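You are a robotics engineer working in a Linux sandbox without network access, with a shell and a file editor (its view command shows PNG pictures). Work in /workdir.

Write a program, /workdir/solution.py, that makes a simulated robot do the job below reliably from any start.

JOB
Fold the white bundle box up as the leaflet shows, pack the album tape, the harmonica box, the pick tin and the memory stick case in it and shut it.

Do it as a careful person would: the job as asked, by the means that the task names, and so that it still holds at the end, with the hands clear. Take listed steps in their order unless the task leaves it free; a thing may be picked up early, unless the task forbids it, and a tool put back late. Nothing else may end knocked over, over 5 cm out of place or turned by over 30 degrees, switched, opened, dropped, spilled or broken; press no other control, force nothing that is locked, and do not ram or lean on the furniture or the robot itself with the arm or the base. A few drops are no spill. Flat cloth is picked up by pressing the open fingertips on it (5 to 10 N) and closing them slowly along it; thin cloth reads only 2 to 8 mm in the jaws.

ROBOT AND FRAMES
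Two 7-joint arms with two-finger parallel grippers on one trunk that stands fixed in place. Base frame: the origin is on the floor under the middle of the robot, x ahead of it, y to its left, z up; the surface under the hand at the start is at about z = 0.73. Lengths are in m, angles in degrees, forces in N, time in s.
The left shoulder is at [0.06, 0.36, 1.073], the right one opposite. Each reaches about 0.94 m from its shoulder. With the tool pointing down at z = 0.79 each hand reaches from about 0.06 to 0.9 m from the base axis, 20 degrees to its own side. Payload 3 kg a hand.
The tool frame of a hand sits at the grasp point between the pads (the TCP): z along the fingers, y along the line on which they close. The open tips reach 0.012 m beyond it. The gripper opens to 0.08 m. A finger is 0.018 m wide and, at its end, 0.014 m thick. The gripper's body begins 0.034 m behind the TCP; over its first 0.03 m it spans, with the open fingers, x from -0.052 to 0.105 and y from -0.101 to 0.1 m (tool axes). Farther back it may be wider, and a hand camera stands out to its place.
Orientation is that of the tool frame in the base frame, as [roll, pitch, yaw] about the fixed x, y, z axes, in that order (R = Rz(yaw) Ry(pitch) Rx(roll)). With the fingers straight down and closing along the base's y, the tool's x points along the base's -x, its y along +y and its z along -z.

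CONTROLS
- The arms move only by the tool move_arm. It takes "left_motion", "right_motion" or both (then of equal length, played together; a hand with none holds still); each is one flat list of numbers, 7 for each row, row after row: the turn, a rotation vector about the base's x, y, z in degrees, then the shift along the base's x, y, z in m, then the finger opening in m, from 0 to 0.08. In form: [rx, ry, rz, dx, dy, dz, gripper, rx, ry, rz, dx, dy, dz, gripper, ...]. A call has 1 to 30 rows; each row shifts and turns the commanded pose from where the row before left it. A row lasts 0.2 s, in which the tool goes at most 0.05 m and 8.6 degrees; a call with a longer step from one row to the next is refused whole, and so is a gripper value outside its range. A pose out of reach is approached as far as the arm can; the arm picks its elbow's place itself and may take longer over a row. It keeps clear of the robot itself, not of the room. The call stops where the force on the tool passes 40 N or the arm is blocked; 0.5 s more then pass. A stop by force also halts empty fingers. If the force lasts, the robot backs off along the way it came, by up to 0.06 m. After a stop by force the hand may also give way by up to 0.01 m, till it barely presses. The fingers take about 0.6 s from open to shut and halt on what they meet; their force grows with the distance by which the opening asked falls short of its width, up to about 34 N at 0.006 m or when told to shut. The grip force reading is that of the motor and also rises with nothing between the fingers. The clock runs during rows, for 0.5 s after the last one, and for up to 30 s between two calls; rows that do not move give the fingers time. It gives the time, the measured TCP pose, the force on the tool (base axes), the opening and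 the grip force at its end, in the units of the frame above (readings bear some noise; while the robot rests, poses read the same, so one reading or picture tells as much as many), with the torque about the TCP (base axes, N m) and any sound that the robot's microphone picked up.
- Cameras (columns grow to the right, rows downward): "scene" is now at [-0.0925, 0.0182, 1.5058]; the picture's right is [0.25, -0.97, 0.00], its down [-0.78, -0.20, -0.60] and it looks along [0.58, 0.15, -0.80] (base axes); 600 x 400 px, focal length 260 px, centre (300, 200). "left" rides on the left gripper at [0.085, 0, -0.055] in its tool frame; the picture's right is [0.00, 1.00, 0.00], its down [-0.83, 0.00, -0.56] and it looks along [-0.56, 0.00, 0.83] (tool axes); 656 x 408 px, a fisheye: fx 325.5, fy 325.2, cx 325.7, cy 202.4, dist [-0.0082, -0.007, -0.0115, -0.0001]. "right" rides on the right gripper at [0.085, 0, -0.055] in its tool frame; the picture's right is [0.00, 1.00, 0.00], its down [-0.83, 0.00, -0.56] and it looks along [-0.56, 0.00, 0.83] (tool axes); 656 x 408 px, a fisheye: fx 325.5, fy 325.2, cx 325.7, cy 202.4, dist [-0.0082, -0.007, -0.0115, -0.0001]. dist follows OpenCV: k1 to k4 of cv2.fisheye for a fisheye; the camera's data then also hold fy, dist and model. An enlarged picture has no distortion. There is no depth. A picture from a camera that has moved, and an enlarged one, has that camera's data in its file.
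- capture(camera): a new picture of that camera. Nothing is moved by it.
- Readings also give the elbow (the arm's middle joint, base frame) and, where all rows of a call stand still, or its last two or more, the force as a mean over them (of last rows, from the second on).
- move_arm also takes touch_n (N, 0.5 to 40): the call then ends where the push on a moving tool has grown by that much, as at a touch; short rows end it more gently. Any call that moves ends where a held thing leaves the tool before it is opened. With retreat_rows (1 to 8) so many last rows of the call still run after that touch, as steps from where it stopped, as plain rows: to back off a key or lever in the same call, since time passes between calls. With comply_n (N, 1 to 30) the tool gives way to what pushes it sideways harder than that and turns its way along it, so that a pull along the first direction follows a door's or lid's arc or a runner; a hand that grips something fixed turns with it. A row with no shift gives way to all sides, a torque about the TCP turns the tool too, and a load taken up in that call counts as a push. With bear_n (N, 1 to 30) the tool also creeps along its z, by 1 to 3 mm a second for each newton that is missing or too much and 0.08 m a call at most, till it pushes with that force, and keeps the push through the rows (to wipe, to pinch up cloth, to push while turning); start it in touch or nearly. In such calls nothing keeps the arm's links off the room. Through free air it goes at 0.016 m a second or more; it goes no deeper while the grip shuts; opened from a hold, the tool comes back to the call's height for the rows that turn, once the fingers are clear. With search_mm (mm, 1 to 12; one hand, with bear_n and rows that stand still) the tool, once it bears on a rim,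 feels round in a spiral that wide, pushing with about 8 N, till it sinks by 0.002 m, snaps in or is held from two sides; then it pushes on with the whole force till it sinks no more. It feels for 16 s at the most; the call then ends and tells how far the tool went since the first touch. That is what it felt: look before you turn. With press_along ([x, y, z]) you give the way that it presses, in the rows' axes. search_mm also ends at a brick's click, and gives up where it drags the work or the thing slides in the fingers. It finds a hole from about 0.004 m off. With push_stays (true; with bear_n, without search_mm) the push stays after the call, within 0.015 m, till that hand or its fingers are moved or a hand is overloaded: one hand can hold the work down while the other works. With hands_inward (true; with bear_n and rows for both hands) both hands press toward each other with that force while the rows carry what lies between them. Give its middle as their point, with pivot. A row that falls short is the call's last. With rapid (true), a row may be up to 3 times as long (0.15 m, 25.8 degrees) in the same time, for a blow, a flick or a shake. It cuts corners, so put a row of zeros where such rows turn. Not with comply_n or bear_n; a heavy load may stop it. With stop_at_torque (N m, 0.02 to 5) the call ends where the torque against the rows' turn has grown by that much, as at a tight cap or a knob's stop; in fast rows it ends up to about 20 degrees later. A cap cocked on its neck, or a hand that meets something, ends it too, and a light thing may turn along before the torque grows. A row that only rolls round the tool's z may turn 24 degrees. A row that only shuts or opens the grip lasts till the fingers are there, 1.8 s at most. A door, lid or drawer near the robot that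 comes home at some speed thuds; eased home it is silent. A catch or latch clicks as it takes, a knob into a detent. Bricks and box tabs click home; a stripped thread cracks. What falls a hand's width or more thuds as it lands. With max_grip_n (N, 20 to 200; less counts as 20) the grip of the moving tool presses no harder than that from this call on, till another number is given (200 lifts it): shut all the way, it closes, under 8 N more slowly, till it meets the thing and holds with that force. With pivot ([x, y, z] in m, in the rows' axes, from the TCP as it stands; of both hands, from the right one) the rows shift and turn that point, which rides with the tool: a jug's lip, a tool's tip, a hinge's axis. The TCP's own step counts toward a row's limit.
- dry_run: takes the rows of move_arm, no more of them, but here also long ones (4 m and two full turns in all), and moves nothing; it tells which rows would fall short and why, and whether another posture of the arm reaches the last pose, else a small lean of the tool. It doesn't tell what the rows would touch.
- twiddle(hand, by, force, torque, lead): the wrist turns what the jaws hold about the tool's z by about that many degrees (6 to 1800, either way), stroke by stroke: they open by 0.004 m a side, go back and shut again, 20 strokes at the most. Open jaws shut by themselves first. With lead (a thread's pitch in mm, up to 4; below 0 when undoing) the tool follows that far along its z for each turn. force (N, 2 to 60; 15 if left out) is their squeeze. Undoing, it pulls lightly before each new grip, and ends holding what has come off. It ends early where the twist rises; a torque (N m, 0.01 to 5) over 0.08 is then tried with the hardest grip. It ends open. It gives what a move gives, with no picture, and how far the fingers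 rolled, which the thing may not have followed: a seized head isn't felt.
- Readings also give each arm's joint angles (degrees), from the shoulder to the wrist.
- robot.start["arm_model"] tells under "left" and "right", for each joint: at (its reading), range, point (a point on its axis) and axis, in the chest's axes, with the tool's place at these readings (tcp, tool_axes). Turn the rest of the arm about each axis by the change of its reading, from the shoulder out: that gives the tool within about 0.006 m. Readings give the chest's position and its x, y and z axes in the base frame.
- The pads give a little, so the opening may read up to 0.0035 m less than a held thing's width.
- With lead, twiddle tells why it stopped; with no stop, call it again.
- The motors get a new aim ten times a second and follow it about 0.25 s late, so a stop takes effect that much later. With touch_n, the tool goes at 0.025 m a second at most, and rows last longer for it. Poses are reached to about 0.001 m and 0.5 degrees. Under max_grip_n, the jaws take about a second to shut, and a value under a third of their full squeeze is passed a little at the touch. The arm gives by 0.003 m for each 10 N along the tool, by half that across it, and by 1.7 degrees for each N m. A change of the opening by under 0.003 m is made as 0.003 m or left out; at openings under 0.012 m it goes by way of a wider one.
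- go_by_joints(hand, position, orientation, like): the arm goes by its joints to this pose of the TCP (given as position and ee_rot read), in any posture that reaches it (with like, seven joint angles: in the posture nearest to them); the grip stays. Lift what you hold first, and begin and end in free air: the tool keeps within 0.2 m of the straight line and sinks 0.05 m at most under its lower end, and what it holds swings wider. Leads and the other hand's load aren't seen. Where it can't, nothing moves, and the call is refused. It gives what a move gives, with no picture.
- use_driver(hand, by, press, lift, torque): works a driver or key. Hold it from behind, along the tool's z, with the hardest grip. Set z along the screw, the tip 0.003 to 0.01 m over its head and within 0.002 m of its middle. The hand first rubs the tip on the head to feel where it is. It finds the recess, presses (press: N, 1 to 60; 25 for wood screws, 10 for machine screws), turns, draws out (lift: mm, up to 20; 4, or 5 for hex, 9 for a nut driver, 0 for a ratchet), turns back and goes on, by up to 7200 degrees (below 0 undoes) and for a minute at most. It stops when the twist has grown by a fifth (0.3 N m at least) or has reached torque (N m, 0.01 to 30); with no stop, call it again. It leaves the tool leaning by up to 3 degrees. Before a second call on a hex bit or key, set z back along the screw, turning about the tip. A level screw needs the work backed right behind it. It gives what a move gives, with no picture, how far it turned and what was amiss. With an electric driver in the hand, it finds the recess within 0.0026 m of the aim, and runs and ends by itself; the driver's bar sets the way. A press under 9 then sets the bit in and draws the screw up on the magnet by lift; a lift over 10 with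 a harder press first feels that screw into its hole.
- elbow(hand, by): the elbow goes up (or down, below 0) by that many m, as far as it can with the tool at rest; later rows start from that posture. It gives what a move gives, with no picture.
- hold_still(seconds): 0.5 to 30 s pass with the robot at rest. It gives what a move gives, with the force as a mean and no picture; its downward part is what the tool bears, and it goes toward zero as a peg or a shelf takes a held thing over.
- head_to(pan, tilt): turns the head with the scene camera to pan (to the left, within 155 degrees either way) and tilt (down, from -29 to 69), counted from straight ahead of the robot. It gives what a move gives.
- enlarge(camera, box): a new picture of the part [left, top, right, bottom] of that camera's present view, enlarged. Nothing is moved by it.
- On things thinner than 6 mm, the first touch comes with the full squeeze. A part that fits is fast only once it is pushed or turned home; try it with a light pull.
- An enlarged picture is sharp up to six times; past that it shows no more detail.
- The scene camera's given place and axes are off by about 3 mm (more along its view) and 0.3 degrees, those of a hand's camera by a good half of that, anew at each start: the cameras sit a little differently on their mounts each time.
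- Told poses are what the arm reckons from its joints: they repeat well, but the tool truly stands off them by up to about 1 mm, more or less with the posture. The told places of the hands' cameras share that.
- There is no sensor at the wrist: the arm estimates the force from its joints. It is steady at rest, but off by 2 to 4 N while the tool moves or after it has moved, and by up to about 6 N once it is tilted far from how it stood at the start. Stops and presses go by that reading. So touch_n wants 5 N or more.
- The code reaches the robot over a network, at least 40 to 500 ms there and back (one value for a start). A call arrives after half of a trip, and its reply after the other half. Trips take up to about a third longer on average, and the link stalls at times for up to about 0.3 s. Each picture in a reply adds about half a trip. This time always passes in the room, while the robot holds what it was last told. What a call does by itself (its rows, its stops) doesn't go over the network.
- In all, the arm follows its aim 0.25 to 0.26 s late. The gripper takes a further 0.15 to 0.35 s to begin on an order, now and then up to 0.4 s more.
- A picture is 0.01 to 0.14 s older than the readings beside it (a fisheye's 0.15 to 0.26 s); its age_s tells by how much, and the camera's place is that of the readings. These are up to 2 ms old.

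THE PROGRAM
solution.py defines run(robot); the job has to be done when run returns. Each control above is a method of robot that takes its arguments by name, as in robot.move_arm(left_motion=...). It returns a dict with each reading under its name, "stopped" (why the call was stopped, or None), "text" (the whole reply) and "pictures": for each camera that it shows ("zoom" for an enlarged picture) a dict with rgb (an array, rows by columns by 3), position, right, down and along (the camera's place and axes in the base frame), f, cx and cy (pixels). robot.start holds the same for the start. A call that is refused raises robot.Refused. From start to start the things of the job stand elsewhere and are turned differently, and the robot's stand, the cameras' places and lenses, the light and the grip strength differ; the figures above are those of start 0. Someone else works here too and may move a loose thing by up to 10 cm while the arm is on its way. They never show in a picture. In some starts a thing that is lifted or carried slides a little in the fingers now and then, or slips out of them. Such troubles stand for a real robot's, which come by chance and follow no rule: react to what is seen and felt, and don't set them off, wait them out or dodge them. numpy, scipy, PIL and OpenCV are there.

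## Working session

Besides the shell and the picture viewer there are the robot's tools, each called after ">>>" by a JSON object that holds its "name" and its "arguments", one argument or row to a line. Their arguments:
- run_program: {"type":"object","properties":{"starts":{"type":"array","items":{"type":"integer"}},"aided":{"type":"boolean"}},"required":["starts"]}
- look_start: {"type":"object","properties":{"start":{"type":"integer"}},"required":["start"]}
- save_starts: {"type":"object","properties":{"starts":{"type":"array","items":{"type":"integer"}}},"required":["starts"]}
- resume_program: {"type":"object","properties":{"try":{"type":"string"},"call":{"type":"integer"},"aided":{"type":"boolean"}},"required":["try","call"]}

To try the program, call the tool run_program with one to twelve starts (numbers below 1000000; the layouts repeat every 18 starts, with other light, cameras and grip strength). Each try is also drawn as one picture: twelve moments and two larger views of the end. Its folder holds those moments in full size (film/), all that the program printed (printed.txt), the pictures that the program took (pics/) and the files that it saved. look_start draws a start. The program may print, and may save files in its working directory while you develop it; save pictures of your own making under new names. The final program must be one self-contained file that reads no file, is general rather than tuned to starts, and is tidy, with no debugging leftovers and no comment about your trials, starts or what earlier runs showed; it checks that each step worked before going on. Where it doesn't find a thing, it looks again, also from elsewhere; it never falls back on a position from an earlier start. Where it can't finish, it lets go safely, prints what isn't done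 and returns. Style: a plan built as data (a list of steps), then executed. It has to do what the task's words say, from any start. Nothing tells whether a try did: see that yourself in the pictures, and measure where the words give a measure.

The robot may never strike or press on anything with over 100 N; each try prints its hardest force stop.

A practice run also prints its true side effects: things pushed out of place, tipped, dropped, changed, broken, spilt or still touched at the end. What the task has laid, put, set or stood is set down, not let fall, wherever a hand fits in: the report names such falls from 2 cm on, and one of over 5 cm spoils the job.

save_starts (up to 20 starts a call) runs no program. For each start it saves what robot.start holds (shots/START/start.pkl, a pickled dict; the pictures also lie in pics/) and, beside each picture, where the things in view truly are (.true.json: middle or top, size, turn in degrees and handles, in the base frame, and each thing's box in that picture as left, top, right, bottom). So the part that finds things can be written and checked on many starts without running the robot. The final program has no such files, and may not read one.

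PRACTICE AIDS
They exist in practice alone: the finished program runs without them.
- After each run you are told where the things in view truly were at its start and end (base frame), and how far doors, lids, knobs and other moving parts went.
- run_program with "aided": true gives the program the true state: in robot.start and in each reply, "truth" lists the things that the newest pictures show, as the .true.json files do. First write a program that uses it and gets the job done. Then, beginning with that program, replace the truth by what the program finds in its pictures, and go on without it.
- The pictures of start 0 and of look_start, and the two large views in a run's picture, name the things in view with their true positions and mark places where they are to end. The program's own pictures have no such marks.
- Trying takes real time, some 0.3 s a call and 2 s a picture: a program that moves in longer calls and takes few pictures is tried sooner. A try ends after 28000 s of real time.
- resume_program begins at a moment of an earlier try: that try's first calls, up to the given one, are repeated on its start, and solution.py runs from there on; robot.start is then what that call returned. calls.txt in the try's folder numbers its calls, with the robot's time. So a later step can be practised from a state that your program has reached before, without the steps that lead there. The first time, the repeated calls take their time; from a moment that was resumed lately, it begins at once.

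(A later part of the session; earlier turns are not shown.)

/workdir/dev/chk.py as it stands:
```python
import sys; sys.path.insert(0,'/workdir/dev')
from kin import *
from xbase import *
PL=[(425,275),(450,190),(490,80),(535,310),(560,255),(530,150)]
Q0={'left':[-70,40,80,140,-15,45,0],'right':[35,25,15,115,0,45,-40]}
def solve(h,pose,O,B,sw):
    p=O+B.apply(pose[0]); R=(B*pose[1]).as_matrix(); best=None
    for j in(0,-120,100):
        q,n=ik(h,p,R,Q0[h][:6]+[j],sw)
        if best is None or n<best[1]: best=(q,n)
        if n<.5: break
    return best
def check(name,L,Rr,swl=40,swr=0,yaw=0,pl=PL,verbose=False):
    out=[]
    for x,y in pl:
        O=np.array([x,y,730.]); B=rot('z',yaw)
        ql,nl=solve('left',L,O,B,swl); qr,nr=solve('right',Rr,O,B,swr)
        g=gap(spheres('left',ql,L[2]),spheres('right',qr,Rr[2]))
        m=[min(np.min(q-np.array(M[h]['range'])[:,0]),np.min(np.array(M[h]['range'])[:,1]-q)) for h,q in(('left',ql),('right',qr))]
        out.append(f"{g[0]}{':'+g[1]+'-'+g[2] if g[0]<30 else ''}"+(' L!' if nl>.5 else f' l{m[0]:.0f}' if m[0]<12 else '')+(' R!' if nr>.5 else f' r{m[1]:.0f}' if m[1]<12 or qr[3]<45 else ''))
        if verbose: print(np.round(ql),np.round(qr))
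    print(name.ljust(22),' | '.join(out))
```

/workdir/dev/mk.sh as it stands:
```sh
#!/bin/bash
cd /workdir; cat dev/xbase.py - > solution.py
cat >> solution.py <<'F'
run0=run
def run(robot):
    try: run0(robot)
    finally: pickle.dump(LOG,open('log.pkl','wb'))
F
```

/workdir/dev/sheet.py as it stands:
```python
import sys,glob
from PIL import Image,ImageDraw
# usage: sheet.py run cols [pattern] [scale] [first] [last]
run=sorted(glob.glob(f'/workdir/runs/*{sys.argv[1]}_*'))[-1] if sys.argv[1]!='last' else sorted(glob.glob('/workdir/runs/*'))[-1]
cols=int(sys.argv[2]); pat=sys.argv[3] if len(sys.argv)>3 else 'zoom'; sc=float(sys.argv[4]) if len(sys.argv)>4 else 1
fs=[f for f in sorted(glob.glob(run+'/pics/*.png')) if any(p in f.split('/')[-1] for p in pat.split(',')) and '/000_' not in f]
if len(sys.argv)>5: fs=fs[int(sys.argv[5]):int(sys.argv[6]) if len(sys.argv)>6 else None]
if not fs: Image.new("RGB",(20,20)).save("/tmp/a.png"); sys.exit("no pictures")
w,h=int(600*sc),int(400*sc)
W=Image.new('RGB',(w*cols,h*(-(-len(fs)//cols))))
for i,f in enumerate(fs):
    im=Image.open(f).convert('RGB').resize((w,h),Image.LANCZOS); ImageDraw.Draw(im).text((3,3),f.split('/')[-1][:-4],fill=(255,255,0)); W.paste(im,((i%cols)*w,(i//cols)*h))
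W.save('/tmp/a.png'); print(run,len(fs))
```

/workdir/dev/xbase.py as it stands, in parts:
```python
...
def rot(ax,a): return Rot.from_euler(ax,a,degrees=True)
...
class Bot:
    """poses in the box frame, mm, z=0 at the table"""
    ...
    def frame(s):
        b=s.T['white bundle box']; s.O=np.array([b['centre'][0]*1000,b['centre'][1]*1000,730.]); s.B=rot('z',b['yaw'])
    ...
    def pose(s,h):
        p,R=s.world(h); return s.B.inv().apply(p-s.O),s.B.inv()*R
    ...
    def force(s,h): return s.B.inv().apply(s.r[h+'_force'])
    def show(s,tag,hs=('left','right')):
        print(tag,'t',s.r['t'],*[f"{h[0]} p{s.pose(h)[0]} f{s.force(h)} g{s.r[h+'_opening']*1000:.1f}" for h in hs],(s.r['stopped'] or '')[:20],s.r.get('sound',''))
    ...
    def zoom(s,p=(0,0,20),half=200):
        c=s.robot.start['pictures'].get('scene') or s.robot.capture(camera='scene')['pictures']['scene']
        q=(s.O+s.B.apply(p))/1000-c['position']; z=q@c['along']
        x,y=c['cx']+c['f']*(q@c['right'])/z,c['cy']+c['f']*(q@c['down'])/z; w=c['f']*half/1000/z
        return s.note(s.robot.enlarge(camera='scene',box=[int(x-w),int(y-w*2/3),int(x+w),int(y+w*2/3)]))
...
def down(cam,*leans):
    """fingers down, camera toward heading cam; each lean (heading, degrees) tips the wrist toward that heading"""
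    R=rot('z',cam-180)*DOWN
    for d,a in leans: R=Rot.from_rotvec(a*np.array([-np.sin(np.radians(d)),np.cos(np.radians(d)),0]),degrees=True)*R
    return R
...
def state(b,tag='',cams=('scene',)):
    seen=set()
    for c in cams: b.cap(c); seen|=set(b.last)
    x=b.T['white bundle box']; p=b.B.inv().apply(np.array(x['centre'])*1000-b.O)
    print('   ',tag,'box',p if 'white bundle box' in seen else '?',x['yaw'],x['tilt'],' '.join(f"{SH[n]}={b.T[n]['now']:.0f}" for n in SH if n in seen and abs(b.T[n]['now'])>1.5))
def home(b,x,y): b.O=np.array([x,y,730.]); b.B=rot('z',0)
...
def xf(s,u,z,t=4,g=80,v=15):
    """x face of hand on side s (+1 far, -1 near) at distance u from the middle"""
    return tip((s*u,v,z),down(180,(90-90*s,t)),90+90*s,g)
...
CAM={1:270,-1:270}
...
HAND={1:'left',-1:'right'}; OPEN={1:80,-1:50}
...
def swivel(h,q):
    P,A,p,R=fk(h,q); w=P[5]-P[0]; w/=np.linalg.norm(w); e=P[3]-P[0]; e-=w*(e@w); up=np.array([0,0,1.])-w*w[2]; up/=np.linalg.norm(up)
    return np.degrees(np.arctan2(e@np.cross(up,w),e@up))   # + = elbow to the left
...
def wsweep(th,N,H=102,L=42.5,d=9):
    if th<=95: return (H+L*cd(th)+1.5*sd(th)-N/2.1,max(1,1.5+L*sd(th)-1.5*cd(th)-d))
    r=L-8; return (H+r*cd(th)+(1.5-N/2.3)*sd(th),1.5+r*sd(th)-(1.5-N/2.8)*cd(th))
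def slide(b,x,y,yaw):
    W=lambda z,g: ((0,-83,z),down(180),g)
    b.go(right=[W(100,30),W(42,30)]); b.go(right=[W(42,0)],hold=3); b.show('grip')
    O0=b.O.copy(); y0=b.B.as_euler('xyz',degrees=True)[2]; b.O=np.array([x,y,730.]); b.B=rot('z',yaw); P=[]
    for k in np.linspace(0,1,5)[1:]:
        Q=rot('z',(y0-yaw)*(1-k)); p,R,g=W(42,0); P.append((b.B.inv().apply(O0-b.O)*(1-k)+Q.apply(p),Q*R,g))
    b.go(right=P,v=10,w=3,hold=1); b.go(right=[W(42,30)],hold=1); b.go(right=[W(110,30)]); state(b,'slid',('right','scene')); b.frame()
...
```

View /tmp/a.png

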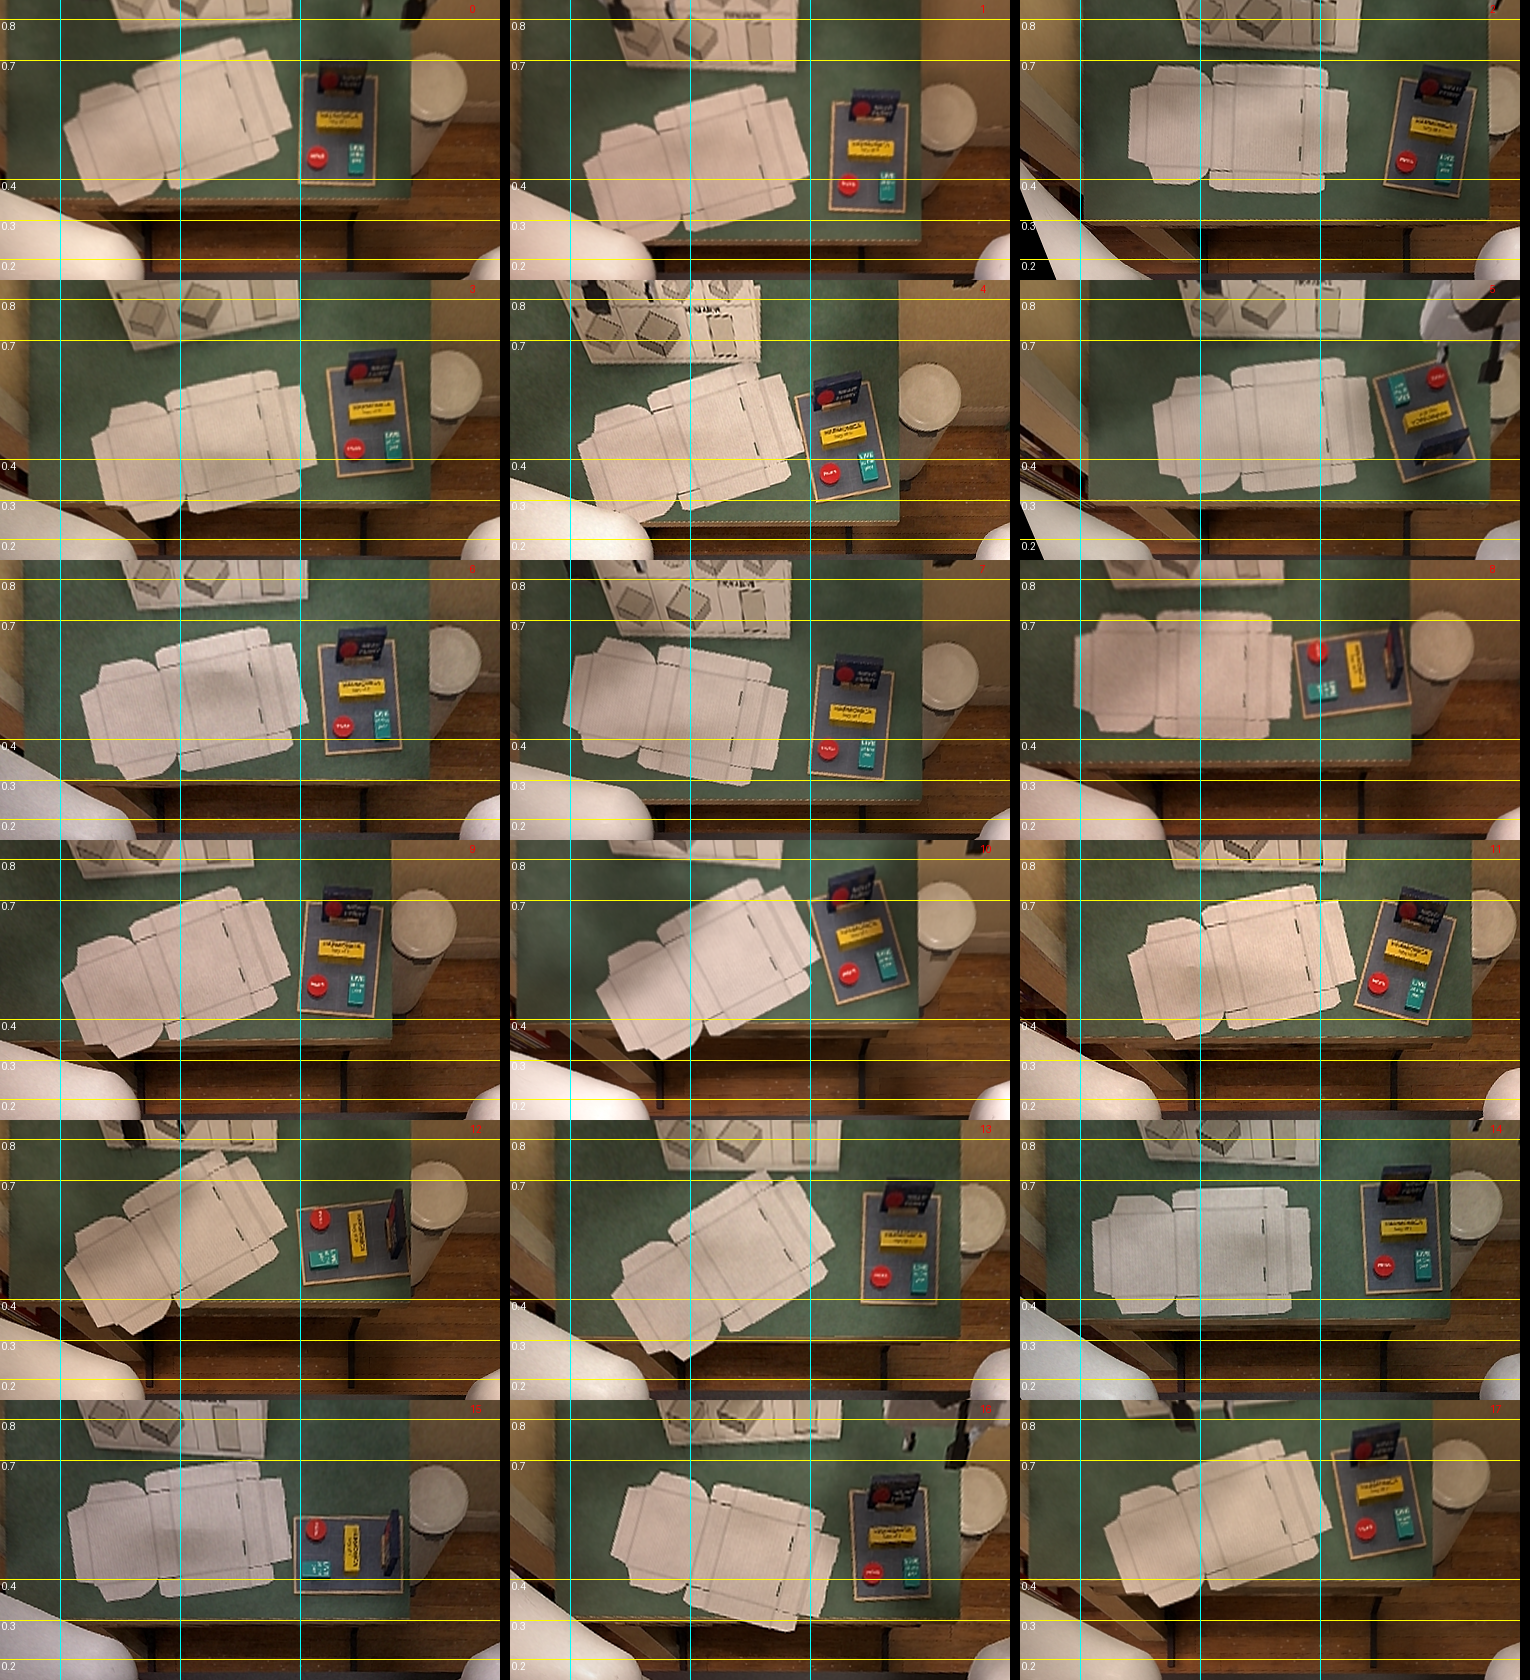

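```bash
cd /workdir; cat >> dev/xbase.py <<'F'
def rim(s,g,d):
    return lambda R: None
def pc(s,u,z,t,g,v,d):
    """corner of the trailing pad of the hand on side s at (s*u,v,z)"""
    R=rot('z',0)*down(CAM[s]+d,(90-90*s,t)); y=np.sign(s*R.apply([0,1,0])[0]); x=-np.sign(s*R.apply([1,0,0])[0]) if d else 0
    o=R.apply([9*x,y*g/2,12.5]); o[2]=min(R.apply([sx*9,y*(g/2+w),12.5])[2] for sx in(-1,1) for w in(0,13))
    return (np.array([s*u,v,z])-o,R,g)
def crack(b,s,H=106.5,L=51,v=50,n=20,d=0,g=46,t=3.5):
    me,ot=HAND[s],HAND[-s]; E=H+L
    def go(u,z,uo=None,zo=0,**kw):
        W={me:[pc(s,u,z,t,g,v,d)]}
        if uo: W[ot]=[pc(-s,uo,zo,1.5,80,v,d)]
        b.go(**W,**kw); return s*b.force(me)[0]
    go(E+13,20,E+13,20); go(E+13,4,E+13,4,v=10); go(E+11,-2,E+11,-1,v=3); N=go(E-5,-2,E-5,-1,v=3,hold=1)
    a=s*(b.pose(me)[0]-pc(s,0,0,t,g,v,d)[0])[0]; c=-s*(b.pose(ot)[0]-pc(-s,0,0,1.5,80,v,d)[0])[0]; b.show(f'edges {a:.1f} {c:.1f}')
    u=a-9; N=go(u,-1.5,c-6,-8,v=2,hold=1); b.show('clamp'); c0=0
    for z in (9,15,21,26):
        z*=L/51; c=L-np.sqrt(L**2-(z+1)**2); u+=c0-c-np.clip((n-N)/1.8,-3,3); c0=c
        N=go(u,z,v=2,hold=1); b.show(f'{u:.1f},{z:.1f}'); state(b,'',(me,))
    go(E-2.5,17*L/51,v=4); go(E+13,12,E+13,8,v=4); state(b,'rel',(me,))
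F
dev/mk.sh <<'F'
def run(robot):
    b=Bot(robot); home(b,534,171); b.B=rot('z',20); b.g={'left':30,'right':30}
    b.go(left=[(np.array([150,260,200]),None,46)])
    slide(b,555,215,35)
    V=205
    b.go(left=[pc(1,175,120,3.5,46,V,-20)]); b.go(right=[pc(-1,175,120,1.5,80,V,-20)]); print(b.r['left_joint angles'],b.r['right_joint angles'],swivel('left',b.r['left_joint angles']))
    crack(b,1,102,42.5,V,19,-20); crack(b,-1,102,42.5,V,19,-20)
    X=lambda s,u,z,t=4: xf(s,u,z,t,30,V+25)
    b.go(left=[pc(1,175,70,3.5,46,V,-20),X(1,165,70),X(1,165,40)],right=[pc(-1,175,70,3.5,46,V,-20),X(-1,165,70),X(-1,165,40)]); state(b,'',('scene','left')); b.frame()
    def sw(P,**kw): b.go(left=[X(1,*p) for p in P],right=[X(-1,*p) for p in P],**kw); b.show('sw'); state(b,'',('left','right'))
    sw([(155,2),(141,2)],v=8)
    sw([(*wsweep(th,N),4) for th,N in((25,12),(40,9))],v=4)
    sw([(*wsweep(th,N),4) for th,N in((55,7),(70,6),(90,5))],v=5)
    sw([(*wsweep(th,N),t) for th,N,t in((105,5,7),(120,5,10))]+[(81,22,13),(81,12,13)],v=5)
    sw([(81,4,13)],v=3,hold=15)
    sw([(82,20,13),(90,35,13),(110,45,8),(130,60,4)],v=10)
    b.zoom((0,200,20),220)
F
grep -n . runs/060_start13/calls.txt | tail -3
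```

```text
179:179 263.9 s capture
180:180 265.7 s move_arm
181:181 268.6 s go_by_joints
```

>>> {"name": "resume_program", "arguments": {
  "try": "060_start13",
  "call": 181,
  "aided": true
}}

```text
start 13: the program ran to its end; ended at 355 s after 65 calls; force stops 0; side effects: none; picture: runs/065_start13/film.png
truly, at the start (base frame, m): white bundle box middle [0.508, 0.153, 0.731], turned 32.0 degrees; album tape middle [0.606, -0.227, 0.773], turned -92.0 degrees; white bundle box inside top [0.507, 0.154, 0.733], turned 32.0 degrees; harmonica box middle [0.516, -0.224, 0.751], turned -92.0 degrees; pick tin middle [0.432, -0.172, 0.748], turned -92.0 degrees; memory stick case middle [0.43, -0.267, 0.747], turned -92.0 degrees; white bundle box right side middle [0.621, 0.222, 0.731], turned to 0.0 degrees (shut 90.0, open 0.0); white bundle box right back ear middle [0.562, 0.317, 0.731], turned to 0.0 degrees (shut 90.0, open 0.0); box leaflet middle [0.804, 0.138, 0.863], turned -90.0 degrees; white bundle box right front ear middle [0.68, 0.127, 0.731], turned to -0.0 degrees (shut 90.0, open 0.0); white bundle box back wall middle [0.449, 0.249, 0.731], turned to -0.0 degrees (shut 90.0, open 0.0); white bundle box front wall middle [0.567, 0.057, 0.731], turned to -0.0 degrees (shut 90.0, open 0.0); white bundle box wall top middle [0.582, 0.033, 0.731], turned to -0.0 degrees (shut 90.0, open 0.0); white bundle box right lid wing middle [0.495, 0.406, 0.731], turned to 0.0 degrees (shut 90.0, open 0.0); bundle goods board middle [0.511, -0.224, 0.742], turned -92.0 degrees; white bundle box inner wall middle [0.597, 0.009, 0.731], turned to -0.0 degrees (shut 90.0, open 0.0)
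truly, at the end (base frame, m): white bundle box middle [0.555, 0.213, 0.732], turned 34.0 degrees; white bundle box right lid wing middle [0.529, 0.465, 0.732], turned to 0.1 degrees (shut 90.0, open 0.0); white bundle box left lid wing middle [0.328, 0.328, 0.732], turned to 0.1 degrees (shut 90.0, open 0.0); white bundle box lid middle [0.431, 0.394, 0.731], turned to 0.0 degrees (shut 90.0, open 0.0); white bundle box right back ear middle [0.571, 0.327, 0.757], turned to 86.1 degrees (shut 90.0, open 0.0); white bundle box left back ear middle [0.442, 0.239, 0.757], turned to 85.7 degrees (shut 90.0, open 0.0); white bundle box lid flap middle [0.373, 0.478, 0.732], turned to 0.1 degrees (shut 90.0, open 0.0); white bundle box back wall middle [0.491, 0.305, 0.732], turned to -0.0 degrees (shut 90.0, open 0.0); white bundle box right side middle [0.643, 0.273, 0.757], turned to 89.1 degrees (shut 90.0, open 0.0); white bundle box left side middle [0.467, 0.153, 0.757], turned to 89.6 degrees (shut 90.0, open 0.0); white bundle box inner wall middle [0.6, 0.147, 0.758], turned to 95.7 degrees (shut 90.0, open 0.0); white bundle box wall top middle [0.602, 0.144, 0.783], turned to 83.4 degrees (shut 90.0, open 0.0); white bundle box front wall middle [0.604, 0.141, 0.757], turned to 89.5 degrees (shut 90.0, open 0.0); box leaflet middle [0.804, 0.138, 0.863], turned -90.0 degrees
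truly, parts that move: white bundle box right side turns from 90 (shut) to 0 (open) degrees: 0 at the start, 0 to 89.2 on the way, 89.1 at the end; white bundle box right back ear turns from 90 (shut) to 0 (open) degrees: 0 at the start, 0 to 86.2 on the way, 86.1 at the end; white bundle box right front ear turns from 90 (shut) to 0 (open) degrees: -0 at the start, -0 to 89.6 on the way, 89.6 at the end; white bundle box back wall turns from 90 (shut) to 0 (open) degrees: -0 at the start, -0.2 to -0 on the way, -0 at the end; white bundle box front wall turns from 90 (shut) to 0 (open) degrees: -0 at the start, -0 to 89.6 on the way, 89.5 at the end; white bundle box wall top turns from 90 (shut) to 0 (open) degrees: -0 at the start, -0 to 84.2 on the way, 83.4 at the end; white bundle box right lid wing turns from 90 (shut) to 0 (open) degrees: 0 at the start, 0 to 3.1 on the way, 0.1 at the end; white bundle box inner wall turns from 90 (shut) to 0 (open) degrees: -0 at the start, -0 to 96.4 on the way, 95.7 at the end
3.3  183.4   12.4] f[-3.5 -1.7 10.4] g80.0  
     box [ 3.  -0.9  2. ] 34.0 0 ls=90 rs=89 lfe=90 lbe=86 rbe=86
121.6,21.7 t 303.1 l p[105.  220.7  36.6] f[ 2.6  0.2 -0.9] g45.8 r p[-103.3  183.4   12.4] f[-3.2 -1.6 10.3] g80.0  
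     box [ 3.  -0.9  2. ] 34.0 0 ls=90 rs=89 lfe=90 lbe=86 rbe=86
    rel box [-1.1 -1.6  2. ] 34.0 0 ls=90 rs=89 lfe=90 lbe=86 rbe=86
edges 144.1 143.7 t 314.3 l p[109.5 227.2  14.5] f[9.4 3.  3.3] g80.0 r p[-126.3  189.2   12.9] f[-9.5 -0.9  3.2] g47.1  
clamp t 316.0 l p[109.7 227.1  14.2] f[13.   3.4 17.6] g80.0 r p[-125.2  189.5   13.2] f[-17.8  -2.2   4.3] g47.8  
133.5,7.5 t 318.0 l p[109.7 227.1  14.2] f[13.   3.6 17.6] g80.0 r p[-124.6  189.3   19.1] f[-19.8  -0.8  -0.2] g48.3  
     box [-0.3 -2.2  2. ] 35.0 0 ls=90 rs=89 lbe=86 rbe=86 iw=96 lw=8
132.7,12.5 t 319.8 l p[108.2 226.6  13.8] f[ 9.1  4.4 18.1] g80.0 r p[-115.9  188.4   28.7] f[-0.9  0.6  0.1] g46.0  
     box [-3.1 -2.7  2. ] 35.0 0 ls=90 rs=89 lbe=86 rbe=86 iw=96
127.6,17.5 t 321.9 l p[108.2 226.6  13.8] f[ 8.8  4.4 18.1] g80.0 r p[-110.8  188.5   33.1] f[-0.1  0.3 -0.1] g46.0  
     box [-3.1 -2.7  2. ] 35.0 0 ls=90 rs=89 lbe=86 rbe=86 iw=96
122.3,21.7 t 324.0 l p[108.2 226.7  13.8] f[ 8.8  4.5 18.1] g80.0 r p[-105.9  188.4   36.8] f[-0.5 -0.   0. ] g46.0  
     box [-3.1 -2.7  2. ] 35.0 0 ls=90 rs=89 lbe=86 rbe=86 iw=96
    rel box [-1.7 -2.5  2. ] 34.0 0 ls=90 rs=89 lbe=86 rbe=86 iw=96
     box [-1.7 -2.5  2. ] 34.0 0 ls=90 rs=89 lbe=86 rbe=86
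sw t 336.5 l p[151.5 228.6  15.3] f[ 1.1  1.2 -0.1] g29.7 r p[-151.4  229.5   15.8] f[-0.4 -0.7 -0.7] g29.9  
     box [0. 0. 2.] 34.0 0 ls=90 rs=89 lbe=86 rbe=86
sw t 339.1 l p[141.6 229.1  32.3] f[ 1.1  0.5 -0.2] g29.7 r p[-141.4  230.    33.7] f[ 0.1 -0.4 -0.3] g29.9  
     box [0. 0. 2.] 34.0 0 ls=90 rs=89 lbe=86 rbe=86 wt=83 iw=96
sw t 342.4 l p[111.6 228.2  47.8] f[3.4 1.  0.5] g29.7 r p[-111.3  229.5   49.5] f[0.4 0.4 0. ] g29.9  
     box [0. 0. 2.] 34.0 0 ls=90 rs=89 lbe=86 rbe=86 wt=83 iw=96
sw t 345.4 l p[ 92.5 229.   25.7] f[ 1.9  1.7 -0.3] g29.7 r p[-93.  228.8  26.7] f[ 0.7 -0.9  1.1] g29.9  
     box [0. 0. 2.] 34.0 0 ls=90 rs=89 lbe=86 rbe=86 wt=83 iw=96
sw t 350.4 l p[ 93.  228.8  18.1] f[ 1.7  0.9 -0.3] g29.7 r p[-92.5 229.7  19.2] f[ 0.1 -1.1  0.6] g29.9  
     box [0. 0. 2.] 34.0 0 ls=90 rs=89 lbe=86 rbe=86 wt=83 iw=96
sw t 353.9 l p[140.7 228.8  73.2] f[ 4.5  1.2 -2. ] g29.7 r p[-140.2  229.6   73.8] f[-0.3 -0.6 -0.1] g29.9  
     box [0. 0. 2.] 34.0 0 ls=90 rs=89 lbe=86 rbe=86 fw=90 wt=83 iw=96
```

```bash
cd /workdir; head -14 runs/065_start13/printed.txt | cut -c1-170; python3 dev/sheet.py 065 3 left,right 0.8 2 11
```

```text
grip t 274.3 l p[150.7 259.6 200.1] f[ 1.2  2.8 -1.9] g45.8 r p[  0.4 -82.9  42.5] f[-0.4 -0.1  0.5] g9.2  
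    slid box [0.6 0.8 2. ] 35.0 0 ls=90 rs=89 lfe=90 rfe=90 lbe=86 rbe=86 fw=90 wt=83 iw=96
[-64.0, 23.1, 48.1, 131.4, -25.4, 39.0, -72.2] [48.2, 42.6, 22.9, 90.8, -21.6, 49.7, -25.4] 16.98959114438856
edges 143.7 144.0 t 293.2 l p[126.  220.7  14.3] f[13.6  1.  -0.1] g46.9 r p[-109.9  184.1   13.1] f[-11.7  -0.8   1.3] g80.0  
clamp t 294.9 l p[125.1 221.2  16.5] f[23.4  1.3  0.5] g48.1 r p[-109.6  184.4   12.8] f[-24.3  -6.2  17.8] g80.0  
136.3,7.5 t 296.9 l p[119.5 220.8  22.8] f[ 1.8  1.4 -1.4] g45.8 r p[-103.3  183.4   12.4] f[-3.3 -1.8 10.3] g80.0  
     box [ 3.  -0.9  2. ] 34.0 0 ls=90 rs=89 lfe=90 lbe=86 rbe=86
132.0,12.5 t 299.0 l p[115.1 221.3  27.8] f[ 2.1  0.2 -1.5] g45.8 r p[-103.3  183.4   12.4] f[-2.7 -1.5  9.5] g80.0  
     box [ 3.  -0.9  2. ] 34.0 0 ls=90 rs=89 lfe=90 lbe=86 rbe=86
126.9,17.5 t 301.1 l p[109.9 220.7  32.4] f[ 2.9  1.9 -0.8] g45.8 r p[-103.3  183.4   12.4] f[-3.5 -1.7 10.4] g80.0  
     box [ 3.  -0.9  2. ] 34.0 0 ls=90 rs=89 lfe=90 lbe=86 rbe=86
121.6,21.7 t 303.1 l p[105.  220.7  36.6] f[ 2.6  0.2 -0.9] g45.8 r p[-103.3  183.4   12.4] f[-3.2 -1.6 10.3] g80.0  
     box [ 3.  -0.9  2. ] 34.0 0 ls=90 rs=89 lfe=90 lbe=86 rbe=86
    rel box [-1.1 -1.6  2. ] 34.0 0 ls=90 rs=89 lfe=90 lbe=86 rbe=86
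/workdir/runs/065_start13 9
```

View /tmp/a.png

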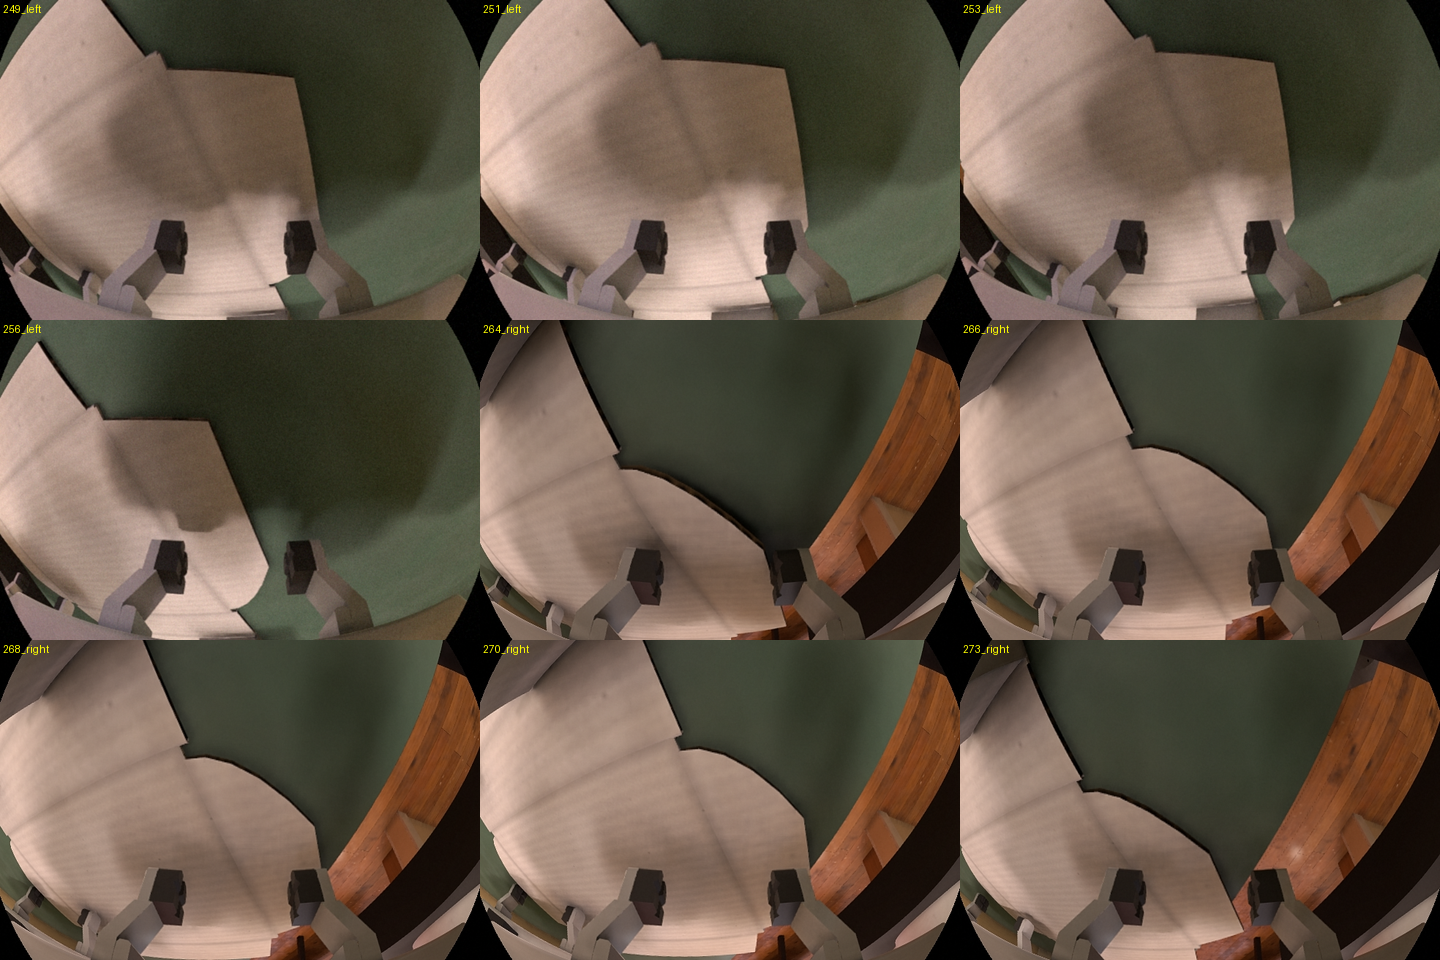

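```bash
cd /workdir; for r in 030 031 032 033 034 035 036; do echo == $r; cut -c1-140 runs/${r}_start13/printed.txt | sed 's/ t [0-9.]* / /; s/box \[[^]]*\]//' | paste -sd' ' | sed 's/   */ /g' | sed 's/ \([0-9][0-9.]*,[0-9.]* l p\)/\n\1/g; s/ clamp/\nclamp/g' | head -16; done
```

```text
== 030
SHORT right 121.2 right hand out of reach, approached as far as the arm can: row 3 (row 3: the arm would meet the other arm; short by 0.009 STOP stopped in row 24 (left hand): the arm was blocked (arm near the other arm); the commanded stop l p[125.2 49.7 16.4] f[ 0.8 2.2 -1.1] g80.0 r p[-98.6 47.9 82. ] f[ 0.9 -0.3 1.1] g0.0 stopped in row 24 (l ANG stop [0.48, 0.139, 0.732] 1.0 0 {}
== 031

== 032
 1.0 0 down l p[175.4 15.6 12.7] f[2.4 2. 2. ] g80.0 r p[-174.5 15. 12.3] f[0.4 0.3 1.2] g80.0
clamp l p[165.4 16. 12.9] f[11.6 0.6 0.9] g80.0 r p[-166.7 15.4 12.5] f[-9.7 -0.3 5.2] g80.0 lift l p[165.4 16.2 26. ] f[ 9.8 1.1 -0.6] g80.0 r p[-166.4 15.1 24.5] f[-9.1 1.2 0.5] g80.0 1.0 0 sq1 l p[156.8 16.2 25.6] f[0.7 1.3 0.9] g80.0 r p[-156.2 14.3 25.4] f[ 0.3 -1.4 1.5] g80.0 2.0 0 sq2 l p[155.1 16.3 25.7] f[0.6 1.8 0.7] g80.0 r p[-154.6 14.5 25.8] f[-0. -1.4 1.6] g80.0 2.0 0 th20 l p[155.1 16.2 29.2] f[ 2.8 2.2 -1.1] g80.0 r p[-154.6 14.4 29.4] f[-0. -0.9 0.4] g80.0 2.0 0 th26 l p[153.9 16.2 33.9] f[ 1.9 1.8 -1.5] g80.0 r p[-153.6 14.6 34. ] f[-0.7 -0.8 1.2] g80.0 2.0 0 th32 l p[152.6 16.2 38. ] f[ 1.9 3. -1.6] g80.0 r p[-152.4 14.6 38.1] f[-1.3 0. 0.9] g80.0 2.0 0 th38 l p[150.2 16.4 41.9] f[ 1.2 2.5 -0.7] g80.0 r p[-149.3 14.6 42.2] f[-0.2 -0.5 -0.6] g80.0 2.0 0 rel 2.0 0 
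== 033
clamp l p[116.4 50.5 15.3] f[10.2 1.3 -1.1] g80.0 r p[-132.4 50.4 14.5] f[-10. -0.6 -0.8] g51.1 lift l p[116.1 50.9 28.4] f[ 7.5 1.7 -3.3] g80.0 r p[-132.6 50.6 27.7] f[-8.2 -1. -0.7] g50.8 1.0 0 sq1 l p[115.1 50.3 30.8] f[17.3 2.9 -0.1] g80.0 r p[-132.6 51.2 26.8] f[-15.2 -0.8 -0.7] g51.7 1.0 1 sq2 l p[114.5 51.1 31.3] f[23.1 2.3 0.8] g80.0 r p[-132.4 51.3 26.4] f[-23.3 -2. -0.2] g52.7 1.0 1 ls=3 rs=2 th20 l p[114.1 50.9 35.4] f[23.5 2.7 0.1] g80.0 r p[-132.6 51.7 30. ] f[-23.6 -0.4 -1.1] g52.7 1.0 1 ls=3 rs=2 th26 l p[105.2 50.5 36. ] f[ 1.7 -0.7 0.1] g80.0 r p[-120.2 49.4 36.1] f[-0.7 0.6 1.1] g50.1 1.0 0 th32 l p[103.2 50.5 40.9] f[ 1.7 2. -1. ] g80.0 r p[-119.1 49.3 41.1] f[-0.1 0.8 0.6] g50.1 1.0 0 th38 l p[101.2 51.1 44.6] f[ 0.2 2.6 -1. ] g80.0 r p[-116.2 49.9 44.9] f[-0.2 0.3 0.2] g50.1 1.0 0 rel 1.0 0 
== 034
clamp l p[117.9 50.6 15.2] f[3.7 2.2 2.1] g80.0 r p[-116. 49.6 15.4] f[-0.9 -0.4 0.6] g80.0 press l p[117.8 50.6 15.3] f[4. 2.4 2. ] g80.0 r p[-115.5 50.1 14.5] f[-3.7 -5.3 13. ] g80.0 pre l p[115.2 50.8 15.2] f[12.4 1. 0.6] g80.0 r p[-115.8 51.9 14.4] f[-8. -1.1 13.7] g80.0 th8 l p[114.5 50.5 23.5] f[12.5 2. -1. ] g80.0 r p[-115.7 52.1 14.7] f[-8.4 -1.2 13.6] g80.0 0.0 1 rs=3 th16 l p[113.5 50.9 30.7] f[15.8 3.3 -1.5] g80.0 r p[-115.9 52.2 14.9] f[-9.5 -1.3 14.1] g80.0 0.0 2 ls=2 rs=7 th24 l p[111.5 50.9 36.8] f[16.5 1.7 0.1] g80.0 r p[-116.4 52.3 15. ] f[-10.3 -1.6 14.3] g80.0 0.0 2 ls=2 rs=12 th32 l p[108.2 50.8 43. ] f[14.2 2.5 0.6] g80.0 r p[-116.7 52.3 14.8] f[-10.5 -1.1 14. ] g80.0 0.0 2 ls=2 rs=23 th40 l p[99.1 50.2 46.5] f[ 2.7 1.2 -0.2] g80.0 r p[-114.6 52.2 14.5] f[-5.1 -0.2 12.8] g80.0 0.0 0 rs=7 rel 0.0 0 rs=7
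== 035
clamp l p[116.2 50.2 14.6] f[11. 2.8 1. ] g80.0 r p[-132. 50.5 13.2] f[-11.9 -3. 7.5] g50.8 buckle l p[114.9 50.7 32.3] f[20.3 1.4 -0.4] g80.0 r p[-132. 50.7 13.2] f[-17.2 -4.5 9. ] g50.8 1.0 3 ls=3 rs=4
145,17 l p[114.2 50.6 35.1] f[21.1 1.3 -1.3] g80.0 r p[-132.2 50.8 13.2] f[-17.8 -4.2 9.1] g51.1 1.0 3 ls=3 rs=9
143,20 l p[109.3 50.5 38.2] f[16.2 3. 1.3] g80.0 r p[-132.5 51. 13. ] f[-17.2 -3.4 8.4] g51.3 1.0 0 rs=28
141,23 l p[107.7 50.7 41.3] f[15.2 0.2 2.7] g80.0 r p[-132.5 51. 13. ] f[-17.2 -3.3 8.3] g51.3 1.0 0 rs=32 rel 1.0 0 rs=13
clamp l p[116.6 50.3 14.5] f[9.5 1.2 4.4] g80.0 r p[-130.8 50.2 13.3] f[-6.3 -2.2 3.2] g50.6 buckle l p[116.2 50.4 14.9] f[18.3 1.5 4.7] g80.0 r p[-129.3 51.1 26.4] f[-17. -0.9 0.6] g52.0 0.0 2 ls=3 rs=16
145,17 l p[116.5 50.7 15.2] f[19.2 1.6 3.9] g80.0 r p[-128.3 51.2 29.8] f[-19.3 -1.3 1.4] g52.2 0.0 3 ls=5 rs=17
143,20 l p[117.3 50.7 15.8] f[20.8 2.1 3.9] g80.0 r p[-126.9 51.3 32.4] f[-20.9 -1.2 1.9] g52.4 0.0 3 ls=7 rs=18
141,23 l p[117.8 50.8 16.3] f[22. 2. 4.7] g80.0 r p[-125.1 51.8 36.1] f[-21.9 -1. 2.5] g52.7 0.0 3 ls=13 rs=18 rel 1.0 0 rs=13
== 036
clamp l p[115.9 50.8 15.3] f[18. 2.8 -1.4] g80.0 r p[-117.4 51.3 13. ] f[-15.3 -6.1 14.6] g80.0
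148.0,9 l p[114.3 51.2 26. ] f[18.1 4.5 -0.6] g80.0 r p[-117.6 51.6 12.9] f[-16.9 -4.6 14.9] g80.0 0.0 0 rs=13
145.3,15 l p[111.9 51.2 33.2] f[18.8 4.3 0.7] g80.0 r p[-117.6 51.6 12.9] f[-16.8 -4.3 14.8] g80.0 0.0 0 rs=22
142.2,21 l p[109.1 51.2 39.5] f[17.3 3.9 2.9] g80.0 r p[-117.6 51.6 12.9] f[-16.8 -4.3 14.5] g80.0 0.0 0 rs=30
138.5,26 l p[105.1 50.9 45.3] f[15.6 5.4 6.1] g80.0 r p[-117.6 51.7 12.9] f[-16.6 -4.3 14.7] g80.0 0.0 0 rs=38 rel 0.0 0 rs=15
clamp l p[115.6 50.5 13.7] f[ 5.3 3.4 15.3] g80.0 r p[-131. 50.3 13. ] f[-12.9 -3.6 6.5] g51.1
145.1,9 l p[117.1 50.4 13.8] f[10.9 2.2 13. ] g80.0 r p[-128.4 50.4 21.1] f[-14.2 -1.4 -0.7] g51.7 0.0 0 ls=9 rs=15
140.3,15 l p[118.5 50.8 13.9] f[14.2 2.2 11.5] g80.0 r p[-125. 50.5 27.9] f[-16.5 0. -0.2] g52.2 0.0 0 ls=17 rs=15
136.0,21 l p[118.9 50.8 14. ] f[15.6 2.2 10.9] g80.0 r p[-121.6 50.9 35.1] f[-20.8 -3. 4.9] g52.4 0.0 0 ls=26 rs=16
134.2,26 l p[119. 50.8 14. ] f[15.7 2.2 11. ] g80.0 r p[-117.8 51.2 42. ] f[-16.8 -2.7 6.6] g52.2 0.0 0 ls=35 rs=16 rel 0.0 0 ls=14 rs=15cut: runs/031_start13/printed.txt: No such file or directory
```

```bash
cd /workdir; python3 -c "import mujoco" 2>&1; cut -c1-150 runs/055_start13/printed.txt | head -30; sed -n '/^def run(robot)/,/^run0/p' runs/055_start13/solution.py
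```

```text
bite t 185.6 l p[-2.7 84.7 16.4] f[ 1.  10.3 21.4] g29.9 r p[   2.  -136.2   51.3] f[ -2.2 -16.1  10.8] g80.0  
     box [1. 2. 1.] 1.0 0 ls=90 lfe=91 rfe=93 lbe=87 rbe=87 wt=14 iw=34
rel t 188.9 l p[-2.7 84.4 16.4] f[ 0.2  9.2 22.6] g29.9 r p[   0.9 -162.9   21.8] f[-0.6  0.   0.5] g80.0  
     box [1. 2. 1.] 1.0 0 ls=90 lfe=91 rfe=93 lbe=87 rbe=87 wt=2 iw=13
(-190, 3, 80, 12) t 190.8 l p[-2.7 84.2 16.4] f[ 1.1  7.9 21.9] g29.9 r p[   1.2 -153.4   23.8] f[-0.1 -1.9  0.4] g80.0  
     box [1. 2. 1.] 1.0 0 ls=90 lfe=91 rfe=93 lbe=87 rbe=87 wt=2 iw=13
(-186, 8, 80, 20) t 192.7 l p[-2.7 84.1 16.4] f[ 0.4  8.8 22.1] g29.9 r p[   0.7 -153.5   33.5] f[ 0.4 -2.8  1.8] g80.0  
     box [1. 2. 1.] 1.0 0 ls=90 lfe=91 rfe=93 lbe=87 rbe=87 wt=4 iw=17
(-181, 18, 80, 25) t 194.7 l p[-2.7 84.  16.4] f[ 0.9  7.8 21.9] g29.9 r p[   0.8 -150.1   46.6] f[ 0.3 -4.   2.5] g80.0  
     box [1. 2. 1.] 1.0 0 ls=90 lfe=91 rfe=93 lbe=87 rbe=87 fw=4 wt=7 iw=20
(-172, 32, 80, 28) t 197.0 l p[-2.7 84.  16.4] f[ 1.1  7.8 21.8] g29.9 r p[   0.5 -142.3   62. ] f[-0.2 -4.9  1.2] g80.0  
     box [1. 2. 4.] 1.0 2 ls=90 rs=90 lfe=91 rfe=93 lbe=89 rbe=89 fw=8 wt=9 iw=23 bw=2
(-155, 48, 80, 28) t 199.5 l p[-2.7 84.  16.4] f[ 1.1  7.7 22. ] g29.9 r p[   0.5 -126.6   78.6] f[ 0.3 -6.8  2.1] g80.0  
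     box [1. 2. 3.] 1.0 1 ls=90 rs=90 lfe=91 rfe=93 lbe=88 rbe=89 fw=16 wt=14 iw=32
(-130, 62, 70, 20) t 202.2 l p[-2.6 83.9 16.5] f[ 1.2  7.3 21.9] g29.9 r p[   1.3 -102.1   85.5] f[-0.8 -5.3  0.4] g70.8  
     box [1. 2. 8.] 1.0 4 ls=90 rs=90 lfe=91 rfe=93 lbe=94 rbe=92 fw=40 wt=8 iw=19 bw=4
(-108, 68, 45, 10) t 204.2 l p[-2.6 83.8 16.4] f[ 1.1  7.2 21.9] g29.9 r p[  1.1 -87.9  84.1] f[ 0.6 -3.4  0. ] g45.1  
     box [1. 2. 4.] 1.0 2 ls=90 rs=90 lfe=91 rfe=93 lbe=90 rbe=90 fw=66 wt=6 iw=17 bw=2
    rel box [1. 1. 1.] 1.0 0 ls=89 rs=89 lfe=91 lbe=90 rbe=88 fw=31 wt=3 iw=14
def run(robot):
    b=Bot(robot); home(b,483,140.5); b.g={'left':30,'right':36}
    assume(b,'left',palm(-1,43,0,30)); home(b,487,141)
    b.go(right=[trail(-200,85,80,3),trail(-200,8,80,3)]); b.go(right=[trail(-199,-.5,80,3)],v=3)
    b.go(right=[trail(*w) for w in((-188,-.5,80,3),(-186,12,80,3),(-179.5,24,80,3),(-170,33,80,3))],v=3,w=4,hold=1); b.show('bite'); state(b,'',('right',))
    b.go(right=[trail(*w) for w in((-186,24,80,3),(-200,10,80,8),(-200,2.5,80,10))],v=6,hold=1); b.show('rel'); state(b,'',('right',))
    for w in((-190,3,80,12),(-186,8,80,20),(-181,18,80,25),(-172,32,80,28),(-155,48,80,28),(-130,62,70,20),(-108,68,45,10)):
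        b.go(right=[trail(*w)],v=4,w=4,hold=1); b.show(f'{w}'); state(b,'',('right',))
    b.go(right=[trail(-150,75,45,10),trail(-170,100,30,10),lead(-170,100,0,10)]); state(b,'rel',('right',))
run0=run
def run(robot):
    try: run0(robot)
    finally: pickle.dump(LOG,open('log.pkl','wb'))
```

```bash
cd /workdir; cat > /tmp/c.py <<'F'
from chk import *
for yaw,pl in((35,[(600,230),(500,170),(640,175),(550,0),(590,70)]),):
  for sw in(17,40):
    for d in(0,20,-20,30,-30):
        check(f'y{yaw} sw{sw} d{d} far',pc(1,130,22,3.5,46,205,0),pc(-1,139,-7,1.5,80,205,d),sw,0,yaw,pl)
        check(f'y{yaw} sw{sw} d{d} near',pc(1,139,-7,1.5,80,205,d),pc(-1,130,22,3.5,46,205,0),sw,0,yaw,pl)
F
PYTHONPATH=dev python3 /tmp/c.py
```

```text
y35 sw17 d0 far        10:body-body | 10:body-body | 10:body-body | 10:body-body | 10:body-body
y35 sw17 d0 near       10:body-body | 10:body-body | 10:body-body | 10:body-body | 10:body-body
y35 sw17 d20 far       21:wrist-l7 | 29:body-body | 21:wrist-l7 | 29:body-body | 29:body-body
y35 sw17 d20 near      19:wrist-l7 | 29:body-body | 21:wrist-l7 | 29:body-body | 29:body-body
y35 sw17 d-20 far      25:wrist-l7 | 29:body-body | 28:wrist-l7 | 29:body-body | 29:body-body
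y35 sw17 d-20 near     27:wrist-l7 | 29:body-body | 29:body-body | 29:body-body | 29:body-body
y35 sw17 d30 far       26:wrist-l7 | 33 | 26:wrist-l7 | 48 | 36
y35 sw17 d30 near      24:wrist-l7 | 39 | 25:wrist-l7 | 48 | 37
y35 sw17 d-30 far      31 | 48 | 34 | 48 | 48
y35 sw17 d-30 near     32 | 48 | 35 | 48 | 48
y35 sw40 d0 far        10:body-body | 10:body-body | 10:body-body | 10:body-body | 10:body-body
y35 sw40 d0 near       10:body-body | 10:body-body | 10:body-body | 10:body-body | 10:body-body
y35 sw40 d20 far       29:body-body | 29:body-body | 29:body-body | 29:body-body | 29:body-body
y35 sw40 d20 near      29:body-body | 29:body-body | 29:body-body | 29:body-body | 29:body-body
y35 sw40 d-20 far      29:body-body | 29:body-body | 29:body-body | 29:body-body | 29:body-body
y35 sw40 d-20 near     29:body-body | 29:body-body | 29:body-body | 29:body-body | 29:body-body
y35 sw40 d30 far       34 | 48 | 38 | 48 | 48
y35 sw40 d30 near      35 | 48 | 37 | 48 | 48
y35 sw40 d-30 far      48 | 48 | 48 | 48 | 48
y35 sw40 d-30 near     48 | 48 | 48 | 48 | 48
```

```bash
cd /workdir; sed -n '182,200p' runs/065_start13/calls.txt | paste -sd' '; cat >> dev/xbase.py <<'F'
def crack(b,s,H=106.5,L=51,v=50,n=20,d=0,g=46,t=3.5):
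    me,ot=HAND[s],HAND[-s]; E=H+L
    def go(u,z,uo=None,zo=0,**kw):
        W={me:[pc(s,u,z,t,g,v,0)]}
        if uo: W[ot]=[pc(-s,uo,zo,1.5,80,v,d)]
        b.go(**W,**kw); return s*b.force(me)[0]
    go(E+13,20,E+13,20); go(E+13,4,E+13,4,v=10); go(E+11,-2,E+11,-1,v=3); N=go(E-4,-2,E-4,-1,v=3,hold=1)
    a=s*(b.pose(me)[0]-pc(s,0,0,t,g,v,0)[0])[0]; c=-s*(b.pose(ot)[0]-pc(-s,0,0,1.5,80,v,d)[0])[0]; b.show(f'edges {a:.1f} {c:.1f}')
    u=a-7; N=go(u,-2,c-5,-8,v=2,hold=1); b.show('clamp'); c0=0
    for z in (9,15,21,26):
        z*=L/51; c=L-np.sqrt(L**2-(z+1)**2); u+=c0-c-np.clip((n-N)/1.8,-3,3); c0=c
        N=go(u,z,v=2,hold=1); b.show(f'{u:.1f},{z:.1f}'); state(b,'',(me,))
    go(E-2.5,17*L/51,v=4); go(E+13,12,E+13,8,v=4); state(b,'rel',(me,))
F
dev/mk.sh <<'F'
def run(robot):
    b=Bot(robot); home(b,555,216); b.B=rot('z',35); b.g={'left':46,'right':30}
    V=210
    b.go(left=[pc(1,175,120,3.5,46,V,0)]); b.go(right=[pc(-1,175,120,1.5,80,V,-25)])
    crack(b,1,102,42.5,V,18,-25); crack(b,-1,102,42.5,V,18,-25)
    X=lambda s,u,z,t=4: xf(s,u,z,t,30,V+25)
    b.go(left=[pc(1,175,70,3.5,46,V,-20),X(1,165,70),X(1,165,40)],right=[pc(-1,175,70,3.5,46,V,-20),X(-1,165,70),X(-1,165,40)]); state(b,'',('scene','left')); b.frame()
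    def sw(P,**kw): b.go(left=[X(1,*p) for p in P],right=[X(-1,*p) for p in P],**kw); b.show('sw'); state(b,'',('left','right'))
    sw([(155,2),(141,2)],v=8)
    sw([(*wsweep(th,N),4) for th,N in((25,12),(40,9))],v=4)
    sw([(*wsweep(th,N),4) for th,N in((55,7),(70,6),(90,5))],v=5)
    sw([(*wsweep(th,N),t) for th,N,t in((105,5,7),(120,5,10))]+[(81,22,13),(81,12,13)],v=5)
    sw([(81,4,13)],v=3,hold=15)
    sw([(82,20,13),(90,35,13),(110,45,8),(130,60,4)],v=10)
    b.zoom((0,200,20),220)
F
```

```text
182 270.2 s move_arm 183 272.4 s move_arm 184 274.3 s move_arm 185 276.8 s move_arm 186 279.0 s move_arm 187 280.3 s move_arm 188 280.5 s capture 189 280.9 s capture 190 284.1 s move_arm 191 287.1 s move_arm 192 288.6 s move_arm 193 289.7 s move_arm 194 291.1 s move_arm 195 293.2 s move_arm 196 294.9 s move_arm 197 296.9 s move_arm 198 297.1 s capture 199 299.0 s move_arm 200 299.2 s capture
```

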